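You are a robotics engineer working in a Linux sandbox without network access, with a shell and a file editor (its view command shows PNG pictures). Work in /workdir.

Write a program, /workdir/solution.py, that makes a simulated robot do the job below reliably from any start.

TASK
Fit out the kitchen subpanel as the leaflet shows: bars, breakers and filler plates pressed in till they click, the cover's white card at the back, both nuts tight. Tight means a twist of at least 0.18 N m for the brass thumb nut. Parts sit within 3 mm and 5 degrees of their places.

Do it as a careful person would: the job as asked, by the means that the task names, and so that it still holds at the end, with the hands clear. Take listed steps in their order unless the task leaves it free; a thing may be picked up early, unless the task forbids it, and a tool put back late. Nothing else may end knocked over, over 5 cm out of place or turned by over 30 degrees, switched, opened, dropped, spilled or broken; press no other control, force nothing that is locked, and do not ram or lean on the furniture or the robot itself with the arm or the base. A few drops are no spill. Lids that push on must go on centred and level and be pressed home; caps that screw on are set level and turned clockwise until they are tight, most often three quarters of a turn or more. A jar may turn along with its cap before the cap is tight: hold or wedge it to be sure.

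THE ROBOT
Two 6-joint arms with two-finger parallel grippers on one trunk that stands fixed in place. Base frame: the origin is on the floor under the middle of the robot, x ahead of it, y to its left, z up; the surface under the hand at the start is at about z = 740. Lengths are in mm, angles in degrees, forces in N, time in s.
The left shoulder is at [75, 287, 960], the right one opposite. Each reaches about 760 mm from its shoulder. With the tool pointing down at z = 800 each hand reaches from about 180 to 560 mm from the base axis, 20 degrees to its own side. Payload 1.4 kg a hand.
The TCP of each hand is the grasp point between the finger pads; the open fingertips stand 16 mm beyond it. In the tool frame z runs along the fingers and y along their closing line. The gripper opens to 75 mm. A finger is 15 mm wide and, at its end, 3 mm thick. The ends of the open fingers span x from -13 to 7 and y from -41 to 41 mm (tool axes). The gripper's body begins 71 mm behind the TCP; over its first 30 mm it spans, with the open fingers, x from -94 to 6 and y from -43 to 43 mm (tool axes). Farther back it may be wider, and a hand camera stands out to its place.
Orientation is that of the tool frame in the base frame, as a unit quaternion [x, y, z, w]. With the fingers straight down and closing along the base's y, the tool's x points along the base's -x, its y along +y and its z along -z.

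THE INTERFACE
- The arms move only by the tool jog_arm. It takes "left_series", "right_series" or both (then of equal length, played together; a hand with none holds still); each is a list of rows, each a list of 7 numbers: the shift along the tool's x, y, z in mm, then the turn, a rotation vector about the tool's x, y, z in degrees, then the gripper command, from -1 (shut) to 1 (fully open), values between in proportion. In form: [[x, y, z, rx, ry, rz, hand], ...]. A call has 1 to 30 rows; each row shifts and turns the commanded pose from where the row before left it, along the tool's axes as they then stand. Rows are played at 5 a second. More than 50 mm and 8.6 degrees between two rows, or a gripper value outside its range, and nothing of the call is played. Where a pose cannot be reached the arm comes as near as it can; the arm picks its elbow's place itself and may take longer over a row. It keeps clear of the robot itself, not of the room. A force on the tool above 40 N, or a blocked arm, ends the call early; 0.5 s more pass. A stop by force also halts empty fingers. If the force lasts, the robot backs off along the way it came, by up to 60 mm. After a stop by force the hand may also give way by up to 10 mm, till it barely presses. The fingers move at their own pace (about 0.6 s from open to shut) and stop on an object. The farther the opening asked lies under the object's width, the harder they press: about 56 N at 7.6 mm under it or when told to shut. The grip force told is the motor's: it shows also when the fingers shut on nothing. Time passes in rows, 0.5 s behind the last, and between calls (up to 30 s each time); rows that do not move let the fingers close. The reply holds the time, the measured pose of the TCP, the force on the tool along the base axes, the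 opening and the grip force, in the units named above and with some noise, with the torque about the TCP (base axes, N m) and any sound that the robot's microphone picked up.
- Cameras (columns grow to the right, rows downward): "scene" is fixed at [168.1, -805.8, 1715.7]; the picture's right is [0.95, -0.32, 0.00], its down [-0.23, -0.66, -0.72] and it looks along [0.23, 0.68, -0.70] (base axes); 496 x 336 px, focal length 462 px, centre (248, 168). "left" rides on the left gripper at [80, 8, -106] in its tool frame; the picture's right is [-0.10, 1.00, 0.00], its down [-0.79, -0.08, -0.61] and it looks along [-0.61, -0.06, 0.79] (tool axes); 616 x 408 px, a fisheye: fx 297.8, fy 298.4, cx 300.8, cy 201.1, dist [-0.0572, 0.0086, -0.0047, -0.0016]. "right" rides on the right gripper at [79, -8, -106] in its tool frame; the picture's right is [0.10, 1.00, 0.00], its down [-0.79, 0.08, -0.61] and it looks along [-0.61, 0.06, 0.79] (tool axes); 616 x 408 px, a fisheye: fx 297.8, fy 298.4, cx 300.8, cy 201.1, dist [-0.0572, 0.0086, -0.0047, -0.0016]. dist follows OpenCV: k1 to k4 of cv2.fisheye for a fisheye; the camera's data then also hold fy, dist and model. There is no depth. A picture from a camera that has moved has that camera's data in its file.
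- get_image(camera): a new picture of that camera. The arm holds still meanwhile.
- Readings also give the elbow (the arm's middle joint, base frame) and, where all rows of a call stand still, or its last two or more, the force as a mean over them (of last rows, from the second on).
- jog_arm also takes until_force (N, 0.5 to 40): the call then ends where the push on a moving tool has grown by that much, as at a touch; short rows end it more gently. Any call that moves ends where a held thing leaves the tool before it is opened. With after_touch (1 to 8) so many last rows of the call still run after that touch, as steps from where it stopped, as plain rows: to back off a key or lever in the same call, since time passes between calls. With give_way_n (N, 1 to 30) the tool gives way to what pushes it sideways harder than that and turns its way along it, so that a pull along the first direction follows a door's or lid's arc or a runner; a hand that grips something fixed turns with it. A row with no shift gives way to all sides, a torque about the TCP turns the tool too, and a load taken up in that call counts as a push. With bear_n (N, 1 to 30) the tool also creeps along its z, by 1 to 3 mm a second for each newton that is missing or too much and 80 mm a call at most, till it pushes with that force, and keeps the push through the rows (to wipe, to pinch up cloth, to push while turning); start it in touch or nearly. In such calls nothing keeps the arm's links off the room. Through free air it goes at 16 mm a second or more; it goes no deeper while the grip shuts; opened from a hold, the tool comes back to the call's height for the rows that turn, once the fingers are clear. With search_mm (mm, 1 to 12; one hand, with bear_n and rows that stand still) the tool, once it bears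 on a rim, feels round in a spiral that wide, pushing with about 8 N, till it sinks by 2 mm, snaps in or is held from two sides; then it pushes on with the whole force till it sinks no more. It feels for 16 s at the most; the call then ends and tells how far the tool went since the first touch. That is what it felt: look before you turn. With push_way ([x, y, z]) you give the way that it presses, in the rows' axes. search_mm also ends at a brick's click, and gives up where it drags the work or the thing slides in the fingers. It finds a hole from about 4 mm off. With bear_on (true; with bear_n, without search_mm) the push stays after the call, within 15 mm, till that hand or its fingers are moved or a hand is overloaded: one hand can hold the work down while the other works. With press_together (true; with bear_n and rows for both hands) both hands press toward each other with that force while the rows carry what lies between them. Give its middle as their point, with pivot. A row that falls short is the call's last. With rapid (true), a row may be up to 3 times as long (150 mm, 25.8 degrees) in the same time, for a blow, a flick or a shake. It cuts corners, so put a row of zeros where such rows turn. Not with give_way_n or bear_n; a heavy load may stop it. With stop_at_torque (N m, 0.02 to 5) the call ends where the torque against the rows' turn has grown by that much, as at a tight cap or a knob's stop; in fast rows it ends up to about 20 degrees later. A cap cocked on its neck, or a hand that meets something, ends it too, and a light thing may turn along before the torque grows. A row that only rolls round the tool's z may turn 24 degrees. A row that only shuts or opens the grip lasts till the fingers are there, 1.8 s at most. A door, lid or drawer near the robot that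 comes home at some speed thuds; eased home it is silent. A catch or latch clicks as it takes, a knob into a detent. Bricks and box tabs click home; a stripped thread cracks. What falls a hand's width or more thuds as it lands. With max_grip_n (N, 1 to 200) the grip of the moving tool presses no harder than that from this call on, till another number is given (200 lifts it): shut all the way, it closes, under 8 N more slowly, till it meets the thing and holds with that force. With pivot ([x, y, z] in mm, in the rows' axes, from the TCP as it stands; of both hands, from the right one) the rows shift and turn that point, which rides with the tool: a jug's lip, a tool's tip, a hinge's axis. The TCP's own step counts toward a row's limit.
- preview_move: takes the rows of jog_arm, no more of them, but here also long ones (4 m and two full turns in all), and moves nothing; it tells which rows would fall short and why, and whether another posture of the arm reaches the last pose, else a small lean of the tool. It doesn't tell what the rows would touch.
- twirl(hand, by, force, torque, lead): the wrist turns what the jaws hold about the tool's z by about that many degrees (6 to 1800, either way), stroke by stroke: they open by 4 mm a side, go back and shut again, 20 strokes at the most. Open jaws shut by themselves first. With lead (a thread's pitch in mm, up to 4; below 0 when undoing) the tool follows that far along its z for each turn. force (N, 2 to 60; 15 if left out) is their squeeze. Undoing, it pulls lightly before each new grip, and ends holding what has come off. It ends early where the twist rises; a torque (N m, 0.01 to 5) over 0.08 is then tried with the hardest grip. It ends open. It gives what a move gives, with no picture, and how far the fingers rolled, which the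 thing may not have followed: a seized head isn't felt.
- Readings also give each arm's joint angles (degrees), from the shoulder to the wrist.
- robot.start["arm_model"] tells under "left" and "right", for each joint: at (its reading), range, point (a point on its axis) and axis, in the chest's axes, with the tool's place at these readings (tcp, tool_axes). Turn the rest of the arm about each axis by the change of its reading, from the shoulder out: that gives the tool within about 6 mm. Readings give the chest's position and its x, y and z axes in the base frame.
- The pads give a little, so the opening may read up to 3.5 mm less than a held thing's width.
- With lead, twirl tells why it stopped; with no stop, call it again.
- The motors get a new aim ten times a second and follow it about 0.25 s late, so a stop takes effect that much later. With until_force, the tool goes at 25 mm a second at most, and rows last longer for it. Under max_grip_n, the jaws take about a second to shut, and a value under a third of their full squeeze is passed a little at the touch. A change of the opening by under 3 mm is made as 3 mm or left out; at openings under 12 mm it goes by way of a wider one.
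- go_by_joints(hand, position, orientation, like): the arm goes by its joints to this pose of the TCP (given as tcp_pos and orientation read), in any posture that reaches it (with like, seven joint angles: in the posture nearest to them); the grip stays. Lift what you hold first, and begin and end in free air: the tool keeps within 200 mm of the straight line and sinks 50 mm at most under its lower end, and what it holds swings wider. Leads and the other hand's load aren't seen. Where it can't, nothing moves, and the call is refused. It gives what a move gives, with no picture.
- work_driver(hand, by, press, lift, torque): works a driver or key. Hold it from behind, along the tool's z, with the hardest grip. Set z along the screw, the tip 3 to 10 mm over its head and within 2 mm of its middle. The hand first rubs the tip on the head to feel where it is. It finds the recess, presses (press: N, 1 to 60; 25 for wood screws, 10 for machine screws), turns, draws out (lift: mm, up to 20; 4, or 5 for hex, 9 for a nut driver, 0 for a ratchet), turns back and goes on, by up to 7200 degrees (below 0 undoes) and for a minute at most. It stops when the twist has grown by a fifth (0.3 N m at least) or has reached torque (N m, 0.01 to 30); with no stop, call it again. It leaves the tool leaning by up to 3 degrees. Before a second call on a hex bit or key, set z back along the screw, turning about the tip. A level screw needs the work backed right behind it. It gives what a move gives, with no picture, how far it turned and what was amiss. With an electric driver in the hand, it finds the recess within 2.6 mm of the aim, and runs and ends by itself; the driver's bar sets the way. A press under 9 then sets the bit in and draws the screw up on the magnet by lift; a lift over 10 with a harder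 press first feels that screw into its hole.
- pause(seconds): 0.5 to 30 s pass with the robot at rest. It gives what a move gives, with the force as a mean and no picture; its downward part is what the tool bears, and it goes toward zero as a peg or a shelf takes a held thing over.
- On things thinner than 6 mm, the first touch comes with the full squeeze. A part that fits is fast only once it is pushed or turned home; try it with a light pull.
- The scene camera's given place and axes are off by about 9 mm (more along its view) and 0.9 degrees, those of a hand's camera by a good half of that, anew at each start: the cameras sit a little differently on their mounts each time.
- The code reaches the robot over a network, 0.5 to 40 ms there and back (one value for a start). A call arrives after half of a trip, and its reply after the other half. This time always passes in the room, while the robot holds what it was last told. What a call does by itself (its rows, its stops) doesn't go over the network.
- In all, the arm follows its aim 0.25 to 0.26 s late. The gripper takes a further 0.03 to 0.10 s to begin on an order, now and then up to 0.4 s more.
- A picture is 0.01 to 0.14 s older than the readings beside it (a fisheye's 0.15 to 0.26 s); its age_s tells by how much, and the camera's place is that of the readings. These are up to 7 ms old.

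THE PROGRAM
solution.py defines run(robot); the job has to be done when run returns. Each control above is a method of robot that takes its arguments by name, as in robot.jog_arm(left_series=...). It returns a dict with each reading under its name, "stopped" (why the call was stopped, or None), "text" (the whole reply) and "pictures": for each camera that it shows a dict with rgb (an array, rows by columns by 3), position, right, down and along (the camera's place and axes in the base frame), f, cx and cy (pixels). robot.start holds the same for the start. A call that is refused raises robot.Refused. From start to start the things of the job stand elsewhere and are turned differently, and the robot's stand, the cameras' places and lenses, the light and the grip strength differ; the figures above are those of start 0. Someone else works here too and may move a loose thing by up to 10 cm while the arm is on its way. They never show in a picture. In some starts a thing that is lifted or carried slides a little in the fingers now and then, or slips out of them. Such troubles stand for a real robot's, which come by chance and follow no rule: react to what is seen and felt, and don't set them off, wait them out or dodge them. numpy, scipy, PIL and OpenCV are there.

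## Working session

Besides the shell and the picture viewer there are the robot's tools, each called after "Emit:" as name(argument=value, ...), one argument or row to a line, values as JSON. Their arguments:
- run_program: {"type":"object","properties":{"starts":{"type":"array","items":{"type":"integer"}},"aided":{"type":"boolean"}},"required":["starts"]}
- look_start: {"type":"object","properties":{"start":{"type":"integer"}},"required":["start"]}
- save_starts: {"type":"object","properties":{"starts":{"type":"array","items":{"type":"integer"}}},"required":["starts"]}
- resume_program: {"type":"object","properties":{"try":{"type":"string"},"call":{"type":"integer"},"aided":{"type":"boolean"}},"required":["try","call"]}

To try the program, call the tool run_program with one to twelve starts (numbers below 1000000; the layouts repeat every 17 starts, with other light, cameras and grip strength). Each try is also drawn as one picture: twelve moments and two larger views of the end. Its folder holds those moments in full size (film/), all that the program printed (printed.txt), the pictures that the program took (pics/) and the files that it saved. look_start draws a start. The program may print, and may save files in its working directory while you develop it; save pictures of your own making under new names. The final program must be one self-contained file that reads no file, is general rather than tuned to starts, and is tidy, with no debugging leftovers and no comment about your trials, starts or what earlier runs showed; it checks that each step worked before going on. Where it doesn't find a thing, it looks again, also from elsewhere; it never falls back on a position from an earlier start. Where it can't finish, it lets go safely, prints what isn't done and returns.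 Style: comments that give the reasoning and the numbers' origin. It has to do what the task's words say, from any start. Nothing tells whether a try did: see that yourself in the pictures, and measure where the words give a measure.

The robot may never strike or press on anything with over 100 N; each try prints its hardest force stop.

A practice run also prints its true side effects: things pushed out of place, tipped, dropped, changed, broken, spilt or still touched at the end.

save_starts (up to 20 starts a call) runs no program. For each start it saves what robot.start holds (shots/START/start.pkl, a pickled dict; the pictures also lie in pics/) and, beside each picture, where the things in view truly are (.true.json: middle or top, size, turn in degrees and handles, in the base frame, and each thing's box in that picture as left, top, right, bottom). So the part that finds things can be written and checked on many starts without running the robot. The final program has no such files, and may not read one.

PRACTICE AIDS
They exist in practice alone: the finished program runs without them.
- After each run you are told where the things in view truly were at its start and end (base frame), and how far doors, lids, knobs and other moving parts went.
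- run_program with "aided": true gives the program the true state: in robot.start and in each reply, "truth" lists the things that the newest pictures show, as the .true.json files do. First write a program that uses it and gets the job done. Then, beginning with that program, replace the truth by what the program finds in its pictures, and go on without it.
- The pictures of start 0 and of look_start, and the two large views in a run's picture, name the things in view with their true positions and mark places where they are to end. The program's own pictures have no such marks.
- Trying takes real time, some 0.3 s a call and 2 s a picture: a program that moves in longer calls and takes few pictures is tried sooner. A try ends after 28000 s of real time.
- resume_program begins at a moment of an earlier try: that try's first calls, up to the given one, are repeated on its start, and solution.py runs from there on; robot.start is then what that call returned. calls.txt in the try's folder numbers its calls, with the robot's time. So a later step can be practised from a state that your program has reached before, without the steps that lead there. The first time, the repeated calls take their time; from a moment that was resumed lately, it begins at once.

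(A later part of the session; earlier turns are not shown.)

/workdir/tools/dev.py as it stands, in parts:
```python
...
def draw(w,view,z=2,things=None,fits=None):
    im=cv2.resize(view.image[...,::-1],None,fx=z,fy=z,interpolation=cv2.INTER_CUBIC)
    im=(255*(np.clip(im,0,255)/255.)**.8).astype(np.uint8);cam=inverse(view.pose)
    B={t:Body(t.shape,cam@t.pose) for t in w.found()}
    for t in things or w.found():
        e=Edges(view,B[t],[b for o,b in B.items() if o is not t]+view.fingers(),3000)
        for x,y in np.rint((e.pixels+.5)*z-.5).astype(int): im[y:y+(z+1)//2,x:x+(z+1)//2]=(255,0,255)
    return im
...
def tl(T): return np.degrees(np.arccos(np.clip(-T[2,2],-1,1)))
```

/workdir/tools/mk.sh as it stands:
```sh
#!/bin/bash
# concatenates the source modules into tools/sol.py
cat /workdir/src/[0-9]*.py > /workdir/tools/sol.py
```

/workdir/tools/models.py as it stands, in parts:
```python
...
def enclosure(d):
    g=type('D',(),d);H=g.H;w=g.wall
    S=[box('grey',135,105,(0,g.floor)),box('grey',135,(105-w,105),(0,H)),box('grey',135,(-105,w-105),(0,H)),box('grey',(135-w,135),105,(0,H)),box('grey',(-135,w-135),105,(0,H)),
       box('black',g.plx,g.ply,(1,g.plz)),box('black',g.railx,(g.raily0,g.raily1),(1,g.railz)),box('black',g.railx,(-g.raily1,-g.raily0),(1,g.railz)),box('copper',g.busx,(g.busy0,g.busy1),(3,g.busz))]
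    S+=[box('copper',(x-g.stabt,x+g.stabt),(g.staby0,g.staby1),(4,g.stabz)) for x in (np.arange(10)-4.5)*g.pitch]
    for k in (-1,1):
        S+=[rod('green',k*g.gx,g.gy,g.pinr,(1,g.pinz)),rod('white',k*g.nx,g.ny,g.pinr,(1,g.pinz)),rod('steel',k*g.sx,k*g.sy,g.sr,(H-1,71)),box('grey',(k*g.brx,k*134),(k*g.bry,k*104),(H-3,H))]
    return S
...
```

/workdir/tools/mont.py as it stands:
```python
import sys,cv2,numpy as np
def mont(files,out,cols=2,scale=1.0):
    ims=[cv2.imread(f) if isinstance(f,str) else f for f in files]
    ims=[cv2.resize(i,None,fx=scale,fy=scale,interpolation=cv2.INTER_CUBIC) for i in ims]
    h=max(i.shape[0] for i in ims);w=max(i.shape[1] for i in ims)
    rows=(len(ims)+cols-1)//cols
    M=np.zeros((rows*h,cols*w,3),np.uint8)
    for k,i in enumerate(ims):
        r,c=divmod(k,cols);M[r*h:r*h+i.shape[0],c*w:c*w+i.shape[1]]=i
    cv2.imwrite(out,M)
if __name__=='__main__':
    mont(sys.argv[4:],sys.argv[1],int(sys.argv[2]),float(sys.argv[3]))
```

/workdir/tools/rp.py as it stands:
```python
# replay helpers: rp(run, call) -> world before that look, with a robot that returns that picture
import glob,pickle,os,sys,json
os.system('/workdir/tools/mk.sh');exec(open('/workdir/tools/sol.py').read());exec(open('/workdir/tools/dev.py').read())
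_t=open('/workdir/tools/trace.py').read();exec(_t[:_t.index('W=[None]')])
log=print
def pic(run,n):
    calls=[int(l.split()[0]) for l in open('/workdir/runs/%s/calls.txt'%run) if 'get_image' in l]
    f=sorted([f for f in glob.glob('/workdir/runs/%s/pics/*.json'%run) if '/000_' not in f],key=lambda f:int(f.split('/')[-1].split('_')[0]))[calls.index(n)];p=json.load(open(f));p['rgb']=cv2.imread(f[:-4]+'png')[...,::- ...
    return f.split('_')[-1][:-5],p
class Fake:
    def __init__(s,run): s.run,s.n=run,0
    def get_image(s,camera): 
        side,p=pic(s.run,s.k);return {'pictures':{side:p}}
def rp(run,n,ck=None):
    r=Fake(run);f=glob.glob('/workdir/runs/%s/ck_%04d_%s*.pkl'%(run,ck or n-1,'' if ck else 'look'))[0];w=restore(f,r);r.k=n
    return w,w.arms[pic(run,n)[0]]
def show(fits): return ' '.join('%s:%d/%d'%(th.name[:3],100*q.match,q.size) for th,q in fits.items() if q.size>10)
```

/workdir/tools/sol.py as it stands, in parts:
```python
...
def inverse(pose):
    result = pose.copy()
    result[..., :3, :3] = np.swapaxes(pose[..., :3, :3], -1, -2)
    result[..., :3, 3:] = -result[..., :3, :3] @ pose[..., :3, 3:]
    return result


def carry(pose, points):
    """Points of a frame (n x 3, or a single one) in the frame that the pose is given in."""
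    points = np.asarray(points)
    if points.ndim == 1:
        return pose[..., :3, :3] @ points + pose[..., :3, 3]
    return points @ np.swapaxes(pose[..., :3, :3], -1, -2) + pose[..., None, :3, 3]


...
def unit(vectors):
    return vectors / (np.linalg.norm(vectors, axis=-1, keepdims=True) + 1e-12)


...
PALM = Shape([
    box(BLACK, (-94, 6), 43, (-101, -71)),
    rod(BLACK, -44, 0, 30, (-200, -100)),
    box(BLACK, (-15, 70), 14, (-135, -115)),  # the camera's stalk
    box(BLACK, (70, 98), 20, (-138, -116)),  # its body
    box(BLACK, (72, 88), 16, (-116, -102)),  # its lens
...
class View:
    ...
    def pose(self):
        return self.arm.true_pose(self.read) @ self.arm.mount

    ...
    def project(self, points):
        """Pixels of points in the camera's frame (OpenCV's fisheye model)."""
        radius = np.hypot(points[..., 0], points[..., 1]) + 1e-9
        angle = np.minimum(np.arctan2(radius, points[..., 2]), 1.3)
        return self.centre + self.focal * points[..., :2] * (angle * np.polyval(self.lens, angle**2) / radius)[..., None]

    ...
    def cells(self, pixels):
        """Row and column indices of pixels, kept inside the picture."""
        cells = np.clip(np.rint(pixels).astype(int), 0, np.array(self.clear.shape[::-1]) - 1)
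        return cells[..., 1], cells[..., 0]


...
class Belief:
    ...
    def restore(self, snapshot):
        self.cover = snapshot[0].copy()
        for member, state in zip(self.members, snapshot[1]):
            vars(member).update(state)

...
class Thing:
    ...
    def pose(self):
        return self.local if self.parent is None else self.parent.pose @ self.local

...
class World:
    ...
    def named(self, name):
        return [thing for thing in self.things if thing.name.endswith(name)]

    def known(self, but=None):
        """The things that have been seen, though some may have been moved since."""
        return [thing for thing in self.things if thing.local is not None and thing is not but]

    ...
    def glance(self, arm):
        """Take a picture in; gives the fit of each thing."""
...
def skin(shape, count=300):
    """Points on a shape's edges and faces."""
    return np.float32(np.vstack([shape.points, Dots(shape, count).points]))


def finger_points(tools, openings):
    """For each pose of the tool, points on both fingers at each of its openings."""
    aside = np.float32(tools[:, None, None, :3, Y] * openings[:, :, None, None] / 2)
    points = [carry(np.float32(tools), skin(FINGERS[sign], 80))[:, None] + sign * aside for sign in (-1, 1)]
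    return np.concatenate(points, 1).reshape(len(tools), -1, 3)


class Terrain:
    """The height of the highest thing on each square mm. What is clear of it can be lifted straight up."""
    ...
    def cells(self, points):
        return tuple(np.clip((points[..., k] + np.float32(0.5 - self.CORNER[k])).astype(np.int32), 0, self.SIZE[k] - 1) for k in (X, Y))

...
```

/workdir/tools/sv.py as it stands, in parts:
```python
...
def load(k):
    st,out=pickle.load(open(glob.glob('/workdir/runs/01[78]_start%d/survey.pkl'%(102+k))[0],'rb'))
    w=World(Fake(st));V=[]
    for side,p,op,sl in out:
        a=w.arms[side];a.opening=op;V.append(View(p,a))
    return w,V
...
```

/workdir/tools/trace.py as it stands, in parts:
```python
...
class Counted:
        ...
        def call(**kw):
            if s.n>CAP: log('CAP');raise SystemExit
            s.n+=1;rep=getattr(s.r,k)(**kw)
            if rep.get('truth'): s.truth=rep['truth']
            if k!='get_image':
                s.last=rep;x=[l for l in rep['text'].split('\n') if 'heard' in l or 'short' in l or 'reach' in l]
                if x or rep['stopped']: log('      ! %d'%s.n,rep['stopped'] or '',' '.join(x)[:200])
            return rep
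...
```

View /workdir/v/a.png

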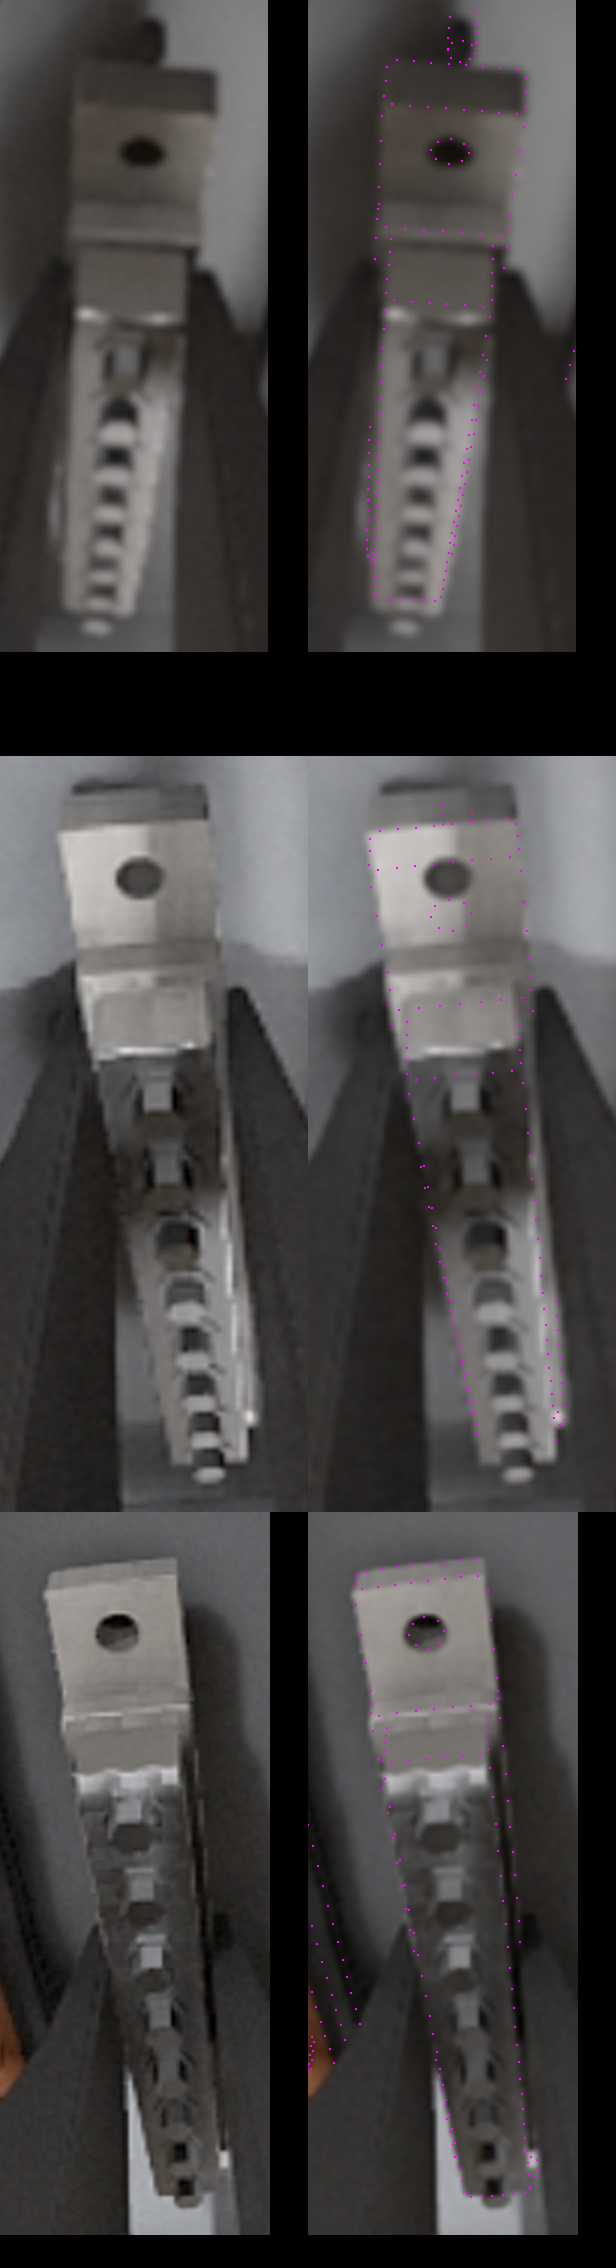

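```bash
cd /workdir/tools; cat > t45.py <<'E'
# t45.py run call : clearance of the hand at that look
exec(open('rp.py').read())
run=sys.argv[1]
for n in map(int,sys.argv[2:]):
    w,a=rp(run,n);w.glance(a)
    T=Terrain(w.known(a.held))
    for nm,P in (('palm',skin(PALM,500)),('fingers',finger_points(np.eye(4)[None],np.array([[a.opening]]))[0])):
        Q=carry(a.pose,P)
        for m in (1,4):
            c=Q[:,2]-T.widened[m][T.cells(Q)];k=c.argmin();print(n,nm,m,'%.1f'%c[k],P[k],carry(inverse(w.enclosure.pose),Q[k]))
E
python3 t45.py 027_start2 80 106 116; cd ..; for s in 4 7 8; do echo == $s; grep -v "^    look" runs/027_start$s/log.txt | grep -n -E "SETBACK|PUT BACK|FAILED|RETAKE|SURVEY|! .*stopped" | cut -c1-170; done
```

```text
80 palm 1 46.5 [  6.  -34.4 -71. ] [ 71.3 101.1 100.1]
80 palm 4 44.6 [  6.  -34.4 -71. ] [ 71.3 101.1 100.1]
80 fingers 1 17.2 [ 6.  -8.7 15.3] [41.5 75.  19.2]
80 fingers 4 17.2 [ 6.  -8.7 15.3] [41.5 75.  19.2]
106 palm 1 43.7 [  6.  -34.4 -71. ] [ 71.8 101.6  99.2]
106 palm 4 43.6 [  6.  -34.4 -71. ] [ 71.8 101.6  99.2]
106 fingers 1 16.4 [ 6.  -8.7 15.3] [41.7 75.3 18.4]
106 fingers 4 16.4 [ 6.  -8.7 15.3] [41.7 75.3 18.4]
116 palm 1 45.7 [  6.  -38.5 -73.4] [ 72.5 105.6 101.2]
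116 palm 4 43.5 [  6.  -34.4 -71. ] [ 71.6 101.5  99. ]
116 fingers 1 16.2 [ 6.  -8.7 15.3] [41.9 75.3 18.2]
116 fingers 4 16.2 [ 6.  -8.7 15.3] [41.9 75.3 18.2]
== 4
1: SURVEY [0 t0 c1]
43:  PUT BACK [89 t174 c92]
45: SETBACK [96 t189 c92] no way to bring it to its place
68:      ! 156 stopped in row 4 (left hand): the held thing left the tool; the commanded pose is now the measured one 
69: SETBACK [156 t279 c105] the ground bar slipped out of the fingers
74: SETBACK [168 t298 c108] the ground bar isn't where it was
80:      ! 183 stopped in row 7 (left hand): the held thing left the tool; the commanded pose is now the measured one heard: thud
81: SETBACK [183 t326 c112] the ground bar slipped out of the fingers
82:FAILED ground bar
188:    RETAKE
239:      ! 685 stopped in row 21 (left hand): the torque grew by the amount asked; the commanded pose is now the measured one 
241:      ! 691 stopped in row 3 (left hand): the torque grew by the amount asked; the commanded pose is now the measured one 
271:      ! 810 stopped in row 22 (left hand): the torque grew by the amount asked; the commanded pose is now the measured one 
273:      ! 816 stopped in row 3 (left hand): the torque grew by the amount asked; the commanded pose is now the measured one 
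327:      ! 971 stopped in row 3 (left hand): the force on the tool passed its limit at 40 N (the readings are from after the stop); the commanded pose is now the measure
328: SETBACK [971 t1594 c289] stopped in row 3 (left hand): the force on the tool passed its limit at 40 N (the readings are from after the stop); the commanded pose is n
349:      ! 1021 stopped in row 12 (left hand): the arm was blocked; the commanded pose is now the measured one 
352:      ! 1034 stopped in row 4 (left hand): the force on the tool passed its limit at 40 N (the readings are from after the stop); the commanded pose is now the measur
353: SETBACK [1034 t1672 c306] stopped in row 4 (left hand): the force on the tool passed its limit at 40 N (the readings are from after the stop); the commanded pose is 
== 7
1: SURVEY [0 t0 c1]
30: SETBACK [40 t118 c82] no way to bring it to its place
34: SETBACK [46 t138 c91] no way to bring it to its place
42: SETBACK [56 t172 c102] no way to bring it to its place
45:    RETAKE
47: SETBACK [63 t186 c105] the neutral bar isn't where it was
48:FAILED neutral bar
59:  PUT BACK [80 t219 c115]
61: SETBACK [87 t235 c115] no way to bring it to its place
79: SETBACK [138 t309 c127] the hand didn't get down
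82:  PUT BACK [138 t309 c130]
84: SETBACK [145 t324 c130] no way to bring it to its place
94: SETBACK [170 t359 c135] the hand didn't get down
95:  PUT BACK [170 t359 c135]
97:FAILED ground bar
108: SETBACK [192 t409 c148] no way to bring it to its place
195:      ! 435 stopped in row 5 (left hand): the held thing left the tool; the commanded pose is now the measured one 
196: SETBACK [435 t739 c197] the red breaker slipped out of the fingers
205: SETBACK [463 t789 c204] the hand didn't get down
231:    RETAKE
250:    RETAKE
275:      ! 692 stopped in row 6 (left hand): the force on the tool passed its limit at 40 N (the readings are from after the stop); the commanded pose is now the measure
276: SETBACK [692 t1090 c260] stopped in row 6 (left hand): the force on the tool passed its limit at 40 N (the readings are from after the stop); the commanded pose is n
286: SETBACK [763 t1182 c298] it doesn't go home
288:  PUT BACK [763 t1182 c298]
290: SETBACK [771 t1199 c298] no way to bring it to its place
333:      ! 946 stopped in row 22 (left hand): the torque grew by the amount asked; the commanded pose is now the measured one 
335:      ! 952 stopped in row 3 (left hand): the torque grew by the amount asked; the commanded pose is now the measured one 
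363:      ! 1079 stopped in row 13 (left hand): the torque grew by the amount asked; the commanded pose is now the measured one 
365:      ! 1085 stopped in row 3 (left hand): the torque grew by the amount asked; the commanded pose is now the measured one 
== 8
1: SURVEY [0 t0 c1]
128:      ! 349 stopped in row 5 (right hand): the held thing left the tool; the commanded pose is now the measured one 
129: SETBACK [349 t542 c142] the blue breaker slipped out of the fingers
185:      ! 568 stopped in row 22 (left hand): the torque grew by the amount asked; the commanded pose is now the measured one 
187:      ! 573 stopped in row 3 (left hand): the torque grew by the amount asked; the commanded pose is now the measured one 
201:      ! 611 stopped in row 5 (left hand): the held thing left the tool; the commanded pose is now the measured one 
202: SETBACK [611 t991 c209] the nut slipped out of the fingers
214:    RETAKE
216:    RETAKE
237:      ! 770 stopped in row 6 (left hand): the torque grew by the amount asked; the commanded pose is now the measured one 
239:      ! 776 stopped in row 3 (left hand): the torque grew by the amount asked; the commanded pose is now the measured one 
294: SETBACK [948 t1548 c274] it doesn't go home
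```

```bash
cd /workdir/tools; cat > t46.py <<'E'
# closest views of a named thing over a run: t46.py name run... -> list
exec(open('rp.py').read())
name=sys.argv[1];out=[]
for run in sys.argv[2:]:
    for f in sorted(glob.glob('/workdir/runs/%s/ck_*_look.pkl'%run))[:110]:
        n=int(f.split('ck_')[1].split('_')[0]);w=restore(f,None);th=w.named(name)[0]
        if th.local is None or th in w.lost: continue
        for a in w.active:
            cam=a.pose@a.mount;p=carry(inverse(cam),th.middle);d=np.linalg.norm(p)
            if p[2]/d>0.75 and d<175: out.append((round(d),run,n+1,'held' if a.held is th else '',unit(carry(inverse(th.pose),cam[:3,3])).round(1).tolist()))
for o in sorted(out):
    if abs(o[4][0])<0.6: print(o)
E
python3 t46.py "neutral bar" 027_start{0,1,2,3,4,6,7,8} | head -40; echo; python3 t46.py "ground bar" 027_start{0,1,2,3,4,6,7,8} | head -50
```

```text
(136, '027_start0', 100, 'held', [0.5, -0.0, 0.9])
(136, '027_start0', 104, 'held', [0.5, -0.0, 0.9])
(137, '027_start0', 98, 'held', [0.5, -0.0, 0.9])
(137, '027_start0', 102, 'held', [0.5, -0.0, 0.9])
(137, '027_start0', 106, 'held', [0.5, -0.0, 0.9])
(138, '027_start8', 45, 'held', [0.3, 0.0, 1.0])
(139, '027_start4', 39, 'held', [0.4, 0.1, 0.9])
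(139, '027_start4', 42, 'held', [0.4, 0.1, 0.9])
(139, '027_start4', 44, 'held', [0.4, 0.1, 0.9])
(139, '027_start8', 40, 'held', [0.2, 0.0, 1.0])
(139, '027_start8', 43, 'held', [0.2, 0.0, 1.0])
(141, '027_start4', 74, 'held', [0.5, -0.1, 0.8])
(142, '027_start4', 66, 'held', [0.5, -0.1, 0.8])
(142, '027_start4', 68, 'held', [0.5, -0.1, 0.8])
(142, '027_start4', 70, 'held', [0.5, -0.1, 0.8])
(142, '027_start4', 72, 'held', [0.5, -0.1, 0.8])
(143, '027_start4', 62, 'held', [0.5, -0.1, 0.8])
(143, '027_start4', 64, 'held', [0.5, -0.1, 0.8])
(150, '027_start7', 206, 'held', [0.2, 0.1, 1.0])
(151, '027_start7', 209, 'held', [0.2, 0.1, 1.0])
(151, '027_start7', 211, 'held', [0.2, 0.1, 1.0])
(151, '027_start7', 213, 'held', [0.2, 0.1, 1.0])
(155, '027_start0', 50, 'held', [0.0, 0.0, 1.0])
(155, '027_start0', 52, 'held', [0.0, 0.0, 1.0])
(155, '027_start0', 54, 'held', [0.0, 0.0, 1.0])
(155, '027_start0', 56, 'held', [0.0, 0.0, 1.0])
(156, '027_start0', 48, 'held', [0.0, 0.0, 1.0])
(158, '027_start7', 232, 'held', [0.5, -0.1, 0.8])
(158, '027_start7', 234, 'held', [0.5, -0.1, 0.8])
(158, '027_start7', 236, 'held', [0.5, -0.1, 0.8])
(158, '027_start7', 238, 'held', [0.5, -0.1, 0.8])
(158, '027_start7', 240, 'held', [0.5, -0.1, 0.9])
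(158, '027_start7', 242, 'held', [0.5, -0.1, 0.9])
(159, '027_start0', 93, '', [0.4, -0.0, 0.9])
(159, '027_start7', 230, 'held', [0.5, -0.1, 0.9])
(160, '027_start0', 200, '', [0.4, -0.4, 0.8])
(164, '027_start1', 254, '', [0.2, 0.4, 0.9])
(167, '027_start0', 91, '', [0.4, -0.0, 0.9])
(167, '027_start4', 152, '', [0.2, -0.4, 0.9])
(167, '027_start4', 168, '', [0.2, -0.5, 0.9])

(122, '027_start0', 282, '', [0.2, -0.5, 0.9])
(126, '027_start2', 64, '', [0.3, -0.3, 0.9])
(140, '027_start0', 280, '', [0.1, -0.4, 0.9])
(140, '027_start1', 226, '', [0.2, -0.2, 1.0])
(143, '027_start6', 193, 'held', [0.5, -0.9, 0.1])
(143, '027_start8', 305, '', [-0.2, 0.2, 1.0])
(144, '027_start1', 62, 'held', [-0.1, -0.1, 1.0])
(144, '027_start1', 64, 'held', [-0.1, -0.1, 1.0])
(144, '027_start1', 66, 'held', [-0.1, -0.1, 1.0])
(145, '027_start3', 93, 'held', [0.4, 0.9, 0.0])
(146, '027_start8', 334, '', [0.5, -0.4, 0.7])
(147, '027_start8', 88, 'held', [0.2, 1.0, 0.0])
(149, '027_start3', 96, 'held', [0.4, 0.9, -0.0])
(149, '027_start8', 92, 'held', [0.2, 1.0, -0.0])
(149, '027_start8', 96, 'held', [0.2, 1.0, -0.0])
(150, '027_start3', 98, 'held', [0.4, 0.9, -0.0])
(150, '027_start8', 94, 'held', [0.2, 1.0, -0.0])
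(151, '027_start4', 142, 'held', [0.1, -0.1, 1.0])
(151, '027_start8', 176, '', [0.5, 0.1, 0.9])
(152, '027_start4', 140, 'held', [0.1, -0.1, 1.0])
(152, '027_start8', 113, 'held', [0.0, 0.1, 1.0])
(153, '027_start0', 123, 'held', [0.0, -0.8, 0.5])
(153, '027_start0', 125, 'held', [0.0, -0.8, 0.5])
(153, '027_start1', 57, '', [-0.1, -0.3, 0.9])
(153, '027_start3', 115, 'held', [0.1, 0.1, 1.0])
(153, '027_start3', 117, 'held', [0.1, 0.1, 1.0])
(153, '027_start3', 119, 'held', [0.1, 0.1, 1.0])
(153, '027_start4', 137, 'held', [0.1, -0.1, 1.0])
(153, '027_start8', 115, 'held', [0.0, 0.1, 1.0])
(153, '027_start8', 117, 'held', [0.0, 0.1, 1.0])
(154, '027_start0', 121, 'held', [0.0, -0.8, 0.6])
(154, '027_start3', 110, '', [0.1, 0.2, 1.0])
(154, '027_start8', 108, '', [0.0, 0.2, 1.0])
(155, '027_start0', 200, '', [0.4, 0.4, 0.8])
(157, '027_start1', 254, '', [-0.3, 0.4, 0.9])
(157, '027_start4', 130, '', [0.1, -0.2, 1.0])
(159, '027_start1', 224, '', [0.2, -0.1, 1.0])
(160, '027_start6', 73, '', [-0.5, -0.8, 0.0])
(161, '027_start6', 71, '', [-0.5, -0.8, 0.0])
(161, '027_start7', 343, 'held', [-0.1, 0.1, 1.0])
(161, '027_start8', 332, '', [0.5, -0.4, 0.8])
(162, '027_start7', 345, 'held', [-0.1, 0.1, 1.0])
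(162, '027_start7', 347, 'held', [-0.1, 0.1, 1.0])
(162, '027_start8', 303, '', [-0.2, 0.2, 1.0])
(163, '027_start1', 222, '', [0.2, -0.1, 1.0])
(164, '027_start8', 330, '', [0.5, -0.4, 0.8])
(165, '027_start3', 86, '', [0.4, 0.9, 0.1])
(165, '027_start8', 83, '', [0.2, 1.0, -0.2])
(166, '027_start0', 116, '', [0.0, -0.8, 0.7])
(166, '027_start7', 338, '', [-0.1, 0.2, 1.0])
```

```bash
cd /workdir/tools; cat > t47.py <<'E'
# rectify a plane of a thing: t47.py name plane(y0|z22) run:call ...
exec(open('rp.py').read())
name=sys.argv[1];ims=[]
for spec in sys.argv[2:]:
    pl,run,n=spec.split(':');n=int(n);run='027_start'+run
    w,a=rp(run,n);f=w.glance(a);v=w.view;th=w.named(name)[0];print(spec,show({th:f[th]}) if th in f else '')
    S=10;xs=np.arange(-66,66,1/S);c=float(pl[1:])
    if pl[0]=='y': us=np.arange(32,-4,-1/S);P=np.stack(np.broadcast_arrays(xs[None],c,us[:,None]),-1)
    else: us=np.arange(14,-14,-1/S);P=np.stack(np.broadcast_arrays(xs[None],us[:,None],c),-1)
    px=v.project(carry(inverse(v.pose)@th.pose,P.reshape(-1,3))).reshape(*P.shape[:2],2).astype(np.float32)
    im=cv2.remap(pic(run,n)[1]['rgb'][...,::-1].copy(),px,None,cv2.INTER_CUBIC)
    im=(255*(np.clip(im/np.percentile(im,99),0,1))**.8).astype(np.uint8)
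    for x in range(-60,61,10):
        for u in range(-10,31,5):
            r=int((us[0]-u)*S);cc=int((x+66)*S)
            if 0<=r<len(us): im[max(r-1,0):r+1,cc-1:cc+1]=(255,0,255) if x and u else (0,255,255)
    ims.append(im)
cv2.imwrite('../v/a.png',np.vstack(ims))
E
python3 t47.py "ground bar" y0:8:92 y0:6:73 y-6:6:73 z22:8:113 z25:1:62
```

```text
y0:8:92 gro:55/97
y0:6:73 gro:59/126
y-6:6:73 gro:59/126
z22:8:113 gro:79/92
z25:1:62 gro:47/62
```

View /workdir/v/a.png

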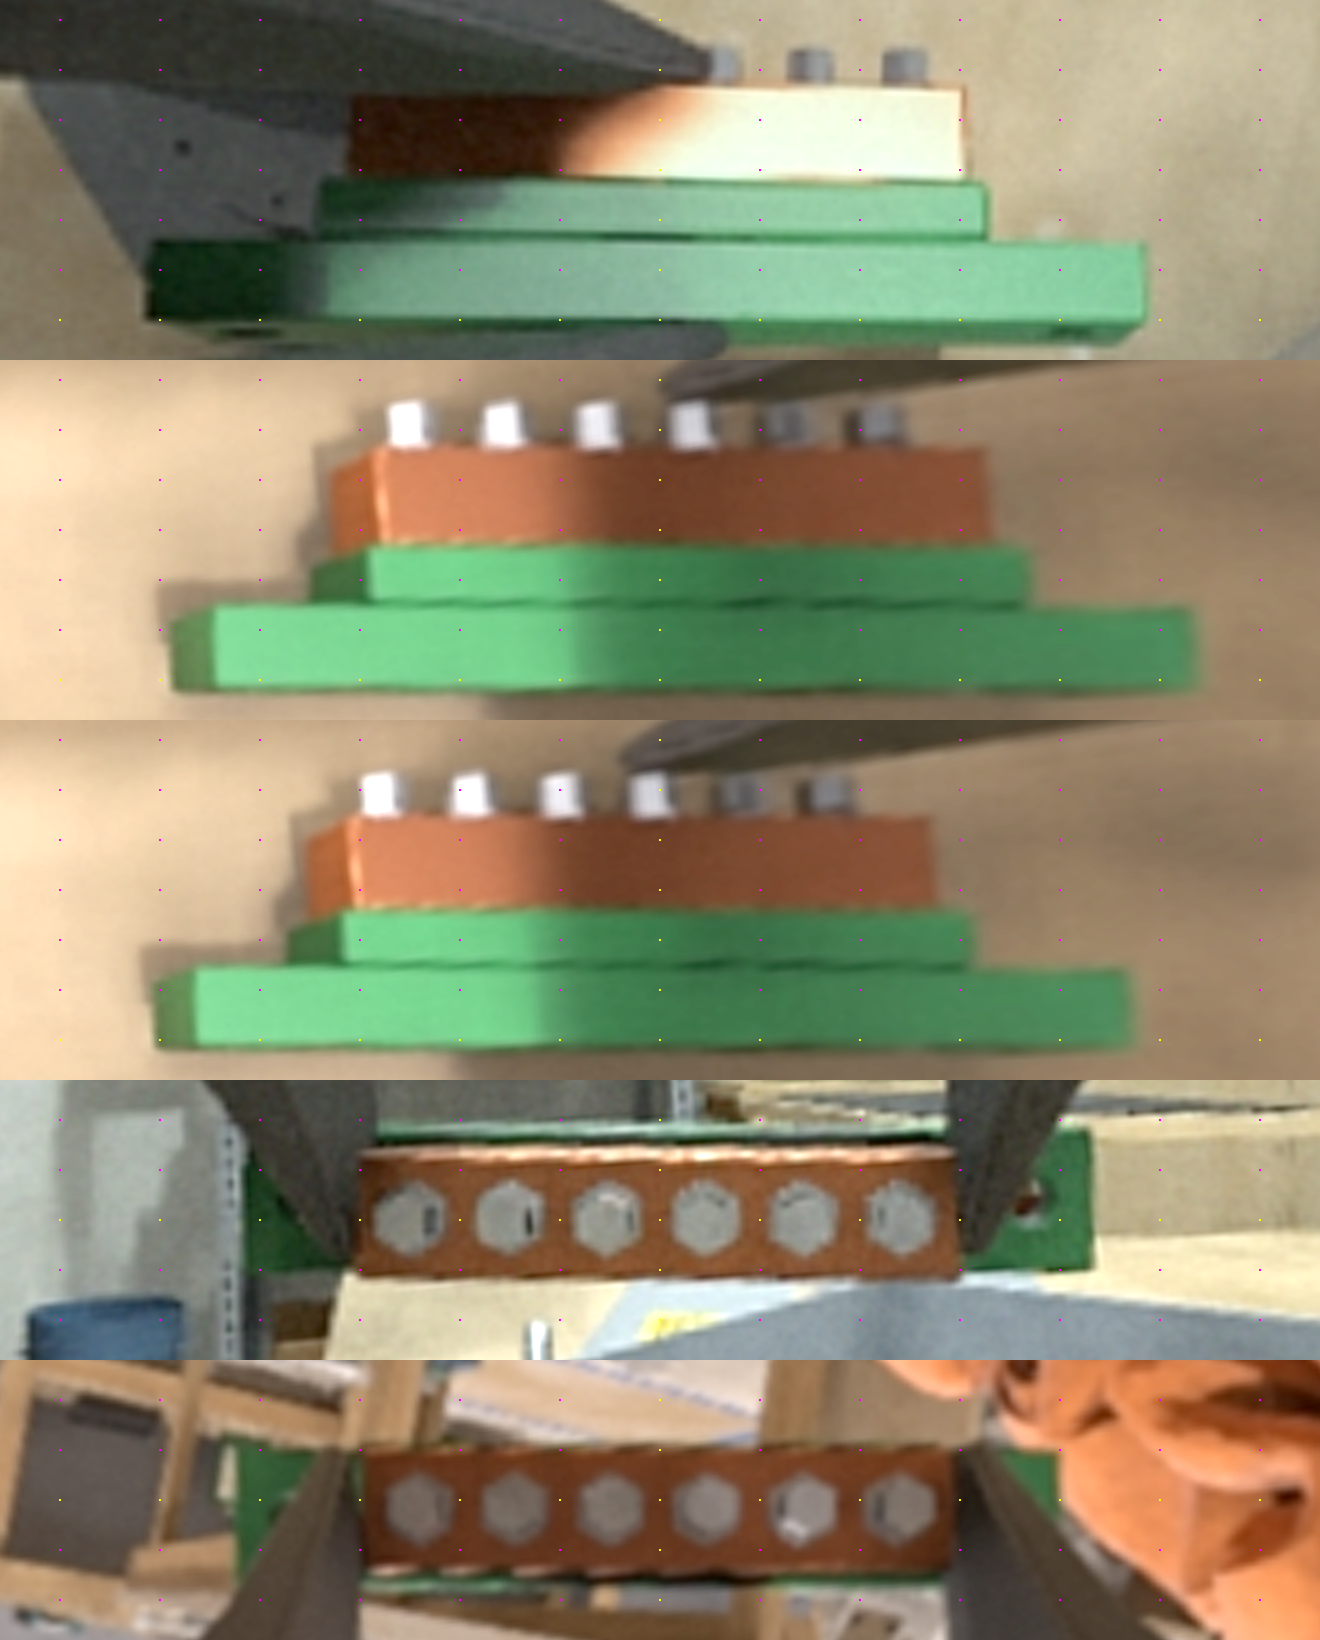

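```bash
cd /workdir; for s in 3 4 6 7 8; do echo == $s; sed -n '/INSTALL ground/,/INSTALL .* breaker/p' runs/027_start$s/log.txt | grep -B7 -A3 -m1 "took True" | cut -c1-190; done
```

```text
== 3
  plan 2.5s ground bar [ 687. -286.  748.] yaw-61 tilt102 right fam2 tilt19>10 skew6 [384. -40. 748.] up0.0
  take [59 t124 c83]
    look 61 r d1.3/0.3 lea:48/118 
    look 63 r d1.1/0.4 lea:24/104 red:42/28 
    down [ 0.5 -0.8  0.2  0.2  0.3  0.1] [4. 0. 1.]
    follow ground bar
    look 68 r d2.7/0.4 lea:39/100 gro:65/94 hand[ 1.7  9.7  0.   0.2 -0.2 -2.1]
  took True w23.4/22.0 [ 3.6  0.1 -7.7  0.1 -0.9  0.2]
  plan 0.2s ground bar [ 653. -293.  840.] yaw-62 tilt104 None
  plan 3.2s ground bar [ 653. -293.  840.] yaw-62 tilt104 None
  PUT BACK [68 t140 c89]
== 4
INSTALL ground bar [79 t156 c84] 309MB
  plan 1.8s ground bar [ 641. -245.  754.] yaw65 tilt81 right fam2 tilt44>50 skew7 [590. -35. 748.] up0.0
  take [79 t156 c86]
    look 82 r d2.0/0.1 lea:48/154 enc:83/182 fil:43/19 
    look 84 r d1.0/0.2 enc:90/92 gro:48/53 fil:25/27 
    down [ 0.6  0.4  0.9 -0.1 -0.1 -0.1] [ 7. -2. -2.]
    look 89 r d1.9/0.1 enc:87/170 gro:74/34 hand[-0.9 -1.5  1.  -0.4 -1.4  1. ]
  took True w23.0/22.0 [-3.1  0.5 -2.3 -0.8  1.4 -1.2]
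  plan 0.3s ground bar [ 628. -245.  852.] yaw62 tilt85 None
  plan 3.0s ground bar [ 628. -245.  852.] yaw62 tilt85 None
  PUT BACK [89 t174 c92]
== 6
    look 71 r d4.1/0.8  
    look 73 r d6.5/1.1 fil:48/40 
    down [-0.3 -0.5 -0.2 -0.  -0.2  0.2] [-3. -0. -0.]
    follow ground bar
    RETAKE
    follow ground bar
    look 82 r d3.8/0.9 gro:69/135 red:44/42 hand[-2.9 -5.9  0.4 -0.5 -0.7  3.6]
  took True w23.2/22.0 [ 3.1  0.4 -5.7  0.5  3.8 -0.7]
  plan 0.3s ground bar [ 558. -208.  852.] yaw-83 tilt88 None
  plan 3.6s ground bar [ 558. -208.  852.] yaw-83 tilt88 None
  PUT BACK [82 t161 c88]
== 7
  take [71 t205 c109]
    follow yellow breaker
    look 73 r d2.7/0.2 enc:90/186 
    look 75 r d1.5/0.3 enc:78/120 gro:45/73 nut:32/32 
    down [ 1.2 -0.7 -0.1 -0.1  0.2  0.2] [-1.  0.  1.]
    follow ground bar
    look 80 r d0.9/0.1 gro:68/42 enc:90/189 hand[ 6.6 -2.6  0.3  0.6  0.   1.6]
  took True w23.5/22.0 [ 2.8  0.4 -1.3  0.4  7.3 -0.5]
  plan 0.3s ground bar [ 637. -100.  851.] yaw-123 tilt86 None
  plan 3.4s ground bar [ 637. -100.  851.] yaw-123 tilt86 None
  PUT BACK [80 t219 c115]
== 8
INSTALL ground bar [78 t161 c80] 306MB
  plan 1.2s ground bar [ 696. -153.  749.] yaw82 tilt87 right fam2 tilt32>20 skew19 [346.  67. 748.] up0.0
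  take [78 t161 c81]
    look 81 r d1.3/0.4  
    look 83 r d1.4/0.3 fil:15/15 
    down [ 0.3  0.6 -0.4 -0.2 -0.2  0. ] [ 1. -1.  1.]
    look 88 r d2.0/0.1 gro:76/93 hand[ 1.1 -2.3  0.1  2.4  3.2  0.3]
  took True w22.4/22.0 [-2.7  0.4  5.   3.4 -4.7 -2. ]
  plan 0.3s ground bar [ 682. -153.  842.] yaw76 tilt74 right fam-1 tilt32>25 skew0 [337. 105. 748.] up0.0
  set_down [88 t179 c83]
    look 92 r d0.9/0.1 enc:81/311 gro:55/97 hand[-0.2 -0.4  0.   0.1 -0.2 -0.4]
```

```bash
cd /workdir/tools; cat > t48.py <<'E'
# t48.py name run:call... : crop round a named thing, raw and overlay after glance
exec(open('rp.py').read())
ims=[]
for spec in sys.argv[2:]:
    run,n=spec.split(':');n=int(n);run=run if '_' in run else '027_start'+run
    w,a=rp(run,n);f=w.glance(a);v=w.view
    th=min(w.named(sys.argv[1]),key=lambda t:np.linalg.norm(t.middle-a.pose[:3,3]));print(spec,show(f),th.middle,tl(th.pose))
    px=v.project(carry(inverse(v.pose)@th.pose,th.shape.corners));lo=np.maximum(px.min(0)-20,0).astype(int);hi=(px.max(0)+20).astype(int)
    z=max(2,min(6,int(min(760/(hi-lo)[0],520/(hi-lo)[1]))))
    raw=(255*(np.clip(cv2.resize(pic(run,n)[1]['rgb'][...,::-1].astype(np.float32),None,fx=z,fy=z,interpolation=cv2.INTER_CUBIC),0,255)/255.)**.8).astype(np.uint8)
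    o=draw(w,v,z)
    ims+=[i[lo[1]*z:hi[1]*z,lo[0]*z:hi[0]*z] for i in (raw,o)]
from mont import mont
mont(ims,'../v/a.png',2,1)
E
python3 t48.py "ground bar" 3:63 3:68 6:73 6:82; cd ..; grep -i "ground" shots/3/pics/*.true.json shots/3/*.json 2>/dev/null | head -3; python3 - <<'E'
import json,glob
for s in (1,3,4,6,7,8):
    for f in glob.glob(f'/workdir/shots/{s}/pics/*scene.true.json'):
        d=json.load(open(f));d=d['things'] if isinstance(d,dict) else d
        print(s,[{k:t[k] for k in t if k in('centre','size','yaw','tilt')} for t in d if 'ground' in t['name'] or 'rag' in t['name']])
E
```

```text
3:63 car:56/163 lea:24/104 gro:51/126 blu:77/33 red:42/28 fil:72/71 [ 686.3 -287.1  748.3] 78.79576289556852
3:68 car:65/80 lea:39/100 gro:65/94 blu:78/124 red:71/10 fil:71/85 fil:76/46 nut:70/41 [ 653.3 -292.7  840. ] 76.17470700343081
6:73 car:61/50 gro:59/126 yel:66/50 fil:48/40 fil:59/91 nut:67/44 [ 585.9 -207.8  748.9] 93.54026576141894
shots/3/pics/000_left.true.json:{"time_s": 0.0, "things": [{"name": "subpanel enclosure", "centre": [484.0, 159.0, 775.0], "size": [270.0, 210.0, 71.0], "yaw": -163.0, "tilt": 0, "foot_top_z": [740.0, 811.0], "box": [239, 87, 435, 299]}, {"name": "subpanel cover", "centre": [493.0, 462.0, 753.0], "size": [278.0, 218.0, 26.0], "yaw": 94.0, "tilt": 0, "foot_top_z": [740.0, 766.0], "box": [441, 124, 580, 258]}, {"name": "black double breaker", "centre": [395.0, -127.0, 782.0], "size": [37.0, 76.0, 67.0], "yaw": -90.0, "tilt": 0, "foot_top_z": [749.0, 816.0], "box": [109, 128, 165, 198]}, {"name": "red single breaker", "centre": [484.0, -42.0, 749.0], "size": [18.0, 76.0, 67.0], "yaw": -54.0, "tilt": 90, "foot_top_z": [740.0, 758.0], "box": [185, 186, 240, 231]}, {"name": "red single breaker", "centre": [395.0, -250.0, 782.0], "size":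 [18.0, 76.0, 67.0], "yaw": -90.0, "tilt": 0, "foot_top_z": [749.0, 816.0], "box": [58, 140, 92, 199]}, {"name": "yellow single breaker", "centre": [505.0, -223.0, 782.0], "size": [18.0, 76.0, 67.0], "yaw": -90.0, "tilt": 0, "foot_top_z": [749.0, 816.0], "box": [96, 200, 127, 254]}, {"name": "blue single breaker", "centre": [395.0, -195.0, 782.0], "size": [18.0, 76.0, 67.0], "yaw": -90.0, "tilt": 0, "foot_top_z": [749.0, 816.0], "box": [80, 135, 119, 199]}, {"name": "green single breaker", "centre": [505.0, -170.0, 782.0], "size": [18.0, 76.0, 67.0], "yaw": -90.0, "tilt": 0, "foot_top_z": [749.0, 816.0], "box": [120, 200, 157, 255]}, {"name": "blue single breaker", "centre": [395.0, -305.0, 782.0], "size": [18.0, 76.0, 67.0], "yaw": -90.0, "tilt": 0, "foot_top_z": [749.0, 816.0], "box": [40, 144, 71, 200]}, {"name": "white neutral bar", "centre": [580.0, -168.0, 761.0], "size": [126.0, 16.0, 24.0], "yaw": -90.0, "tilt": 0, "foot_top_z": [749.0, 773.0], "box": [131, 246, 157, 265]}, {"name": "green ground bar", "centre": [676.0, -286.0, 748.0], "size": [94.0, 16.0, 24.0], "yaw": -62.0, "tilt": 90, "foot_top_z": [740.0, 756.0], "box": [118, 268, 137, 289]}, {"name": "white filler plate", "centre": [497.0, -270.0, 756.0], "size": [18.0, 49.0, 15.0], "yaw": -90.0, "tilt": 0, "foot_top_z": [749.0, 764.0], "box": [88, 204, 102, 228]}, {"name": "white filler plate", "centre": [497.0, -320.0, 756.0], "size": [18.0, 49.0, 15.0], "yaw": -90.0, "tilt": 0, "foot_top_z": [749.0, 764.0], "box": [71, 205, 90, 230]}, {"name": "brass thumb nut", "centre": [600.0, -285.0, 757.0], "size": [26.0, 26.0, 16.0], "yaw": 58.0, "tilt": 0, "foot_top_z": [749.0, 765.0], "box": [107, 251, 120, 266]}, {"name": "brass thumb nut", "centre": [623.0, -80.0, 752.0], "size": [26.0, 26.0, 16.0], "yaw": -91.0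, "tilt": 53, "foot_top_z": [736.0, 767.0]}, {"name": "breaker carrier", "centre": [490.0, -215.0, 748.0], "size": [250.0, 310.0, 17.0], "yaw": -90.0, "tilt": 0, "foot_top_z": [740.0, 757.0], "box": [45, 107, 190, 277]}]}
shots/3/pics/000_right.true.json:{"time_s": 0.0, "things": [{"name": "subpanel enclosure", "centre": [484.0, 159.0, 775.0], "size": [270.0, 210.0, 71.0], "yaw": -163.0, "tilt": 0, "foot_top_z": [740.0, 811.0], "box": [429, 98, 569, 279]}, {"name": "subpanel cover", "centre": [493.0, 462.0, 753.0], "size": [278.0, 218.0, 26.0], "yaw": 94.0, "tilt": 0, "foot_top_z": [740.0, 766.0], "box": [530, 161, 602, 245]}, {"name": "black double breaker", "centre": [395.0, -127.0, 782.0], "size": [37.0, 76.0, 67.0], "yaw": -90.0, "tilt": 0, "foot_top_z": [749.0, 816.0], "box": [331, 82, 391, 163]}, {"name": "red single breaker", "centre": [484.0, -42.0, 749.0], "size": [18.0, 76.0, 67.0], "yaw": -54.0, "tilt": 90, "foot_top_z": [740.0, 758.0], "box": [364, 161, 425, 211]}, {"name": "red single breaker", "centre": [395.0, -250.0, 782.0], "size": [18.0, 76.0, 67.0], "yaw": -90.0, "tilt": 0, "foot_top_z": [749.0, 816.0], "box": [229, 70, 257, 152]}, {"name": "yellow single breaker", "centre": [505.0, -223.0, 782.0], "size": [18.0, 76.0, 67.0], "yaw": -90.0, "tilt": 0, "foot_top_z": [749.0, 816.0], "box": [252, 159, 273, 229]}, {"name": "blue single breaker", "centre": [395.0, -195.0, 782.0], "size": [18.0, 76.0, 67.0], "yaw": -90.0, "tilt": 0, "foot_top_z": [749.0, 816.0], "box": [283, 75, 312, 155]}, {"name": "green single breaker", "centre": [505.0, -170.0, 782.0], "size": [18.0, 76.0, 67.0], "yaw": -90.0, "tilt": 0, "foot_top_z": [749.0, 816.0], "box": [294, 163, 318, 232]}, {"name": "blue single breaker", "centre": [395.0, -305.0, 782.0], "size": [18.0, 76.0, 67.0],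 "yaw": -90.0, "tilt": 0, "foot_top_z": [749.0, 816.0], "box": [172, 67, 213, 150]}, {"name": "white neutral bar", "centre": [580.0, -168.0, 761.0], "size": [126.0, 16.0, 24.0], "yaw": -90.0, "tilt": 0, "foot_top_z": [749.0, 773.0], "box": [254, 223, 341, 245]}, {"name": "green ground bar", "centre": [676.0, -286.0, 748.0], "size": [94.0, 16.0, 24.0], "yaw": -62.0, "tilt": 90, "foot_top_z": [740.0, 756.0], "box": [214, 252, 249, 276]}, {"name": "white filler plate", "centre": [497.0, -270.0, 756.0], "size": [18.0, 49.0, 15.0], "yaw": -90.0, "tilt": 0, "foot_top_z": [749.0, 764.0], "box": [218, 161, 235, 198]}, {"name": "white filler plate", "centre": [497.0, -320.0, 756.0], "size": [18.0, 49.0, 15.0], "yaw": -90.0, "tilt": 0, "foot_top_z": [749.0, 764.0], "box": [180, 160, 199, 196]}, {"name": "brass thumb nut", "centre": [600.0, -285.0, 757.0], "size": [26.0, 26.0, 16.0], "yaw": 58.0, "tilt": 0, "foot_top_z": [749.0, 765.0], "box": [218, 228, 228, 246]}, {"name": "brass thumb nut", "centre": [623.0, -80.0, 752.0], "size": [26.0, 26.0, 16.0], "yaw": -91.0, "tilt": 53, "foot_top_z": [736.0, 767.0], "box": [340, 245, 357, 261]}, {"name": "breaker carrier", "centre": [490.0, -215.0, 748.0], "size": [250.0, 310.0, 17.0], "yaw": -90.0, "tilt": 0, "foot_top_z": [740.0, 757.0], "box": [160, 46, 400, 257]}]}
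shots/3/pics/000_scene.true.json:{"time_s": 0.0, "things": [{"name": "subpanel enclosure", "centre": [484.0, 159.0, 775.0], "size": [270.0, 210.0, 71.0], "yaw": -163.0, "tilt": 0, "foot_top_z": [740.0, 811.0], "box": [158, 125, 267, 196]}, {"name": "subpanel cover", "centre": [493.0, 462.0, 753.0], "size": [278.0, 218.0, 26.0], "yaw": 94.0, "tilt": 0, "foot_top_z": [740.0, 766.0], "box": [149, 97, 218, 142]}, {"name": "black double breaker", "centre": [395.0, -127.0, 782.0], "size": [37.0, 76.0, 67.0], "yaw": -90.0, "tilt": 0, "foot_top_z": [749.0, 816.0], "box": [201, 202, 233, 233]}, {"name": "red single breaker", "centre": [484.0, -42.0, 749.0], "size": [18.0, 76.0, 67.0], "yaw": -54.0, "tilt": 90, "foot_top_z": [740.0, 758.0], "box": [225, 186, 252, 209]}, {"name": "red single breaker", "centre": [395.0, -250.0, 782.0], "size": [18.0, 76.0, 67.0], "yaw": -90.0, "tilt": 0, "foot_top_z": [749.0, 816.0], "box": [218, 235, 250, 263]}, {"name": "yellow single breaker", "centre": [505.0, -223.0, 782.0], "size": [18.0, 76.0, 67.0], "yaw": -90.0, "tilt": 0, "foot_top_z": [749.0, 816.0], "box": [255, 216, 286, 243]}, {"name": "blue single breaker", "centre": [395.0, -195.0, 782.0], "size": [18.0, 76.0, 67.0], "yaw": -90.0, "tilt": 0, "foot_top_z": [749.0, 816.0], "box": [211, 220, 242, 248]}, {"name": "green single breaker", "centre": [505.0, -170.0, 782.0], "size": [18.0, 76.0, 67.0], "yaw": -90.0, "tilt": 0, "foot_top_z": [749.0, 816.0], "box": [247, 203, 277, 230]}, {"name": "blue single breaker", "centre": [395.0, -305.0, 782.0], "size": [18.0, 76.0, 67.0], "yaw": -90.0, "tilt": 0, "foot_top_z": [749.0, 816.0], "box": [226, 250, 259, 279]}, {"name": "white neutral bar", "centre": [580.0, -168.0, 761.0], "size": [126.0, 16.0, 24.0], "yaw": -90.0, "tilt": 0, "foot_top_z": [749.0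, 773.0], "box": [274, 199, 300, 232]}, {"name": "green ground bar", "centre": [676.0, -286.0, 748.0], "size": [94.0, 16.0, 24.0], "yaw": -62.0, "tilt": 90, "foot_top_z": [740.0, 756.0], "box": [325, 224, 358, 245]}, {"name": "white filler plate", "centre": [497.0, -270.0, 756.0], "size": [18.0, 49.0, 15.0], "yaw": -90.0, "tilt": 0, "foot_top_z": [749.0, 764.0], "box": [265, 242, 286, 255]}, {"name": "white filler plate", "centre": [497.0, -320.0, 756.0], "size": [18.0, 49.0, 15.0], "yaw": -90.0, "tilt": 0, "foot_top_z": [749.0, 764.0], "box": [274, 255, 295, 269]}, {"name": "brass thumb nut", "centre": [600.0, -285.0, 757.0], "size": [26.0, 26.0, 16.0], "yaw": 58.0, "tilt": 0, "foot_top_z": [749.0, 765.0], "box": [309, 235, 320, 246]}, {"name": "brass thumb nut", "centre": [623.0, -80.0, 752.0], "size": [26.0, 26.0, 16.0], "yaw": -91.0, "tilt": 53, "foot_top_z": [736.0, 767.0], "box": [281, 189, 291, 197]}, {"name": "breaker carrier", "centre": [490.0, -215.0, 748.0], "size": [250.0, 310.0, 17.0], "yaw": -90.0, "tilt": 0, "foot_top_z": [740.0, 757.0], "box": [192, 195, 340, 293]}]}
1 [{'centre': [553.0, -248.0, 756.0], 'size': [94.0, 16.0, 24.0], 'yaw': -154.0, 'tilt': 86}]
3 [{'centre': [676.0, -286.0, 748.0], 'size': [94.0, 16.0, 24.0], 'yaw': -62.0, 'tilt': 90}]
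4 [{'centre': [653.0, -250.0, 755.0], 'size': [94.0, 16.0, 24.0], 'yaw': -115.0, 'tilt': 78}]
6 [{'centre': [578.0, -203.0, 748.0], 'size': [94.0, 16.0, 24.0], 'yaw': 96.0, 'tilt': 90}]
7 [{'centre': [648.0, -97.0, 757.0], 'size': [94.0, 16.0, 24.0], 'yaw': -115.0, 'tilt': 75}]
8 [{'centre': [707.0, -149.0, 748.0], 'size': [94.0, 16.0, 24.0], 'yaw': 82.0, 'tilt': 90}]Traceback (most recent call last):
  File "/workdir/tools/t48.py", line 6, in <module>
    w,a=rp(run,n);f=w.glance(a);v=w.view
        ~~^^^^^^^
  File "<string>", line 15, in rp
IndexError: list index out of range
```

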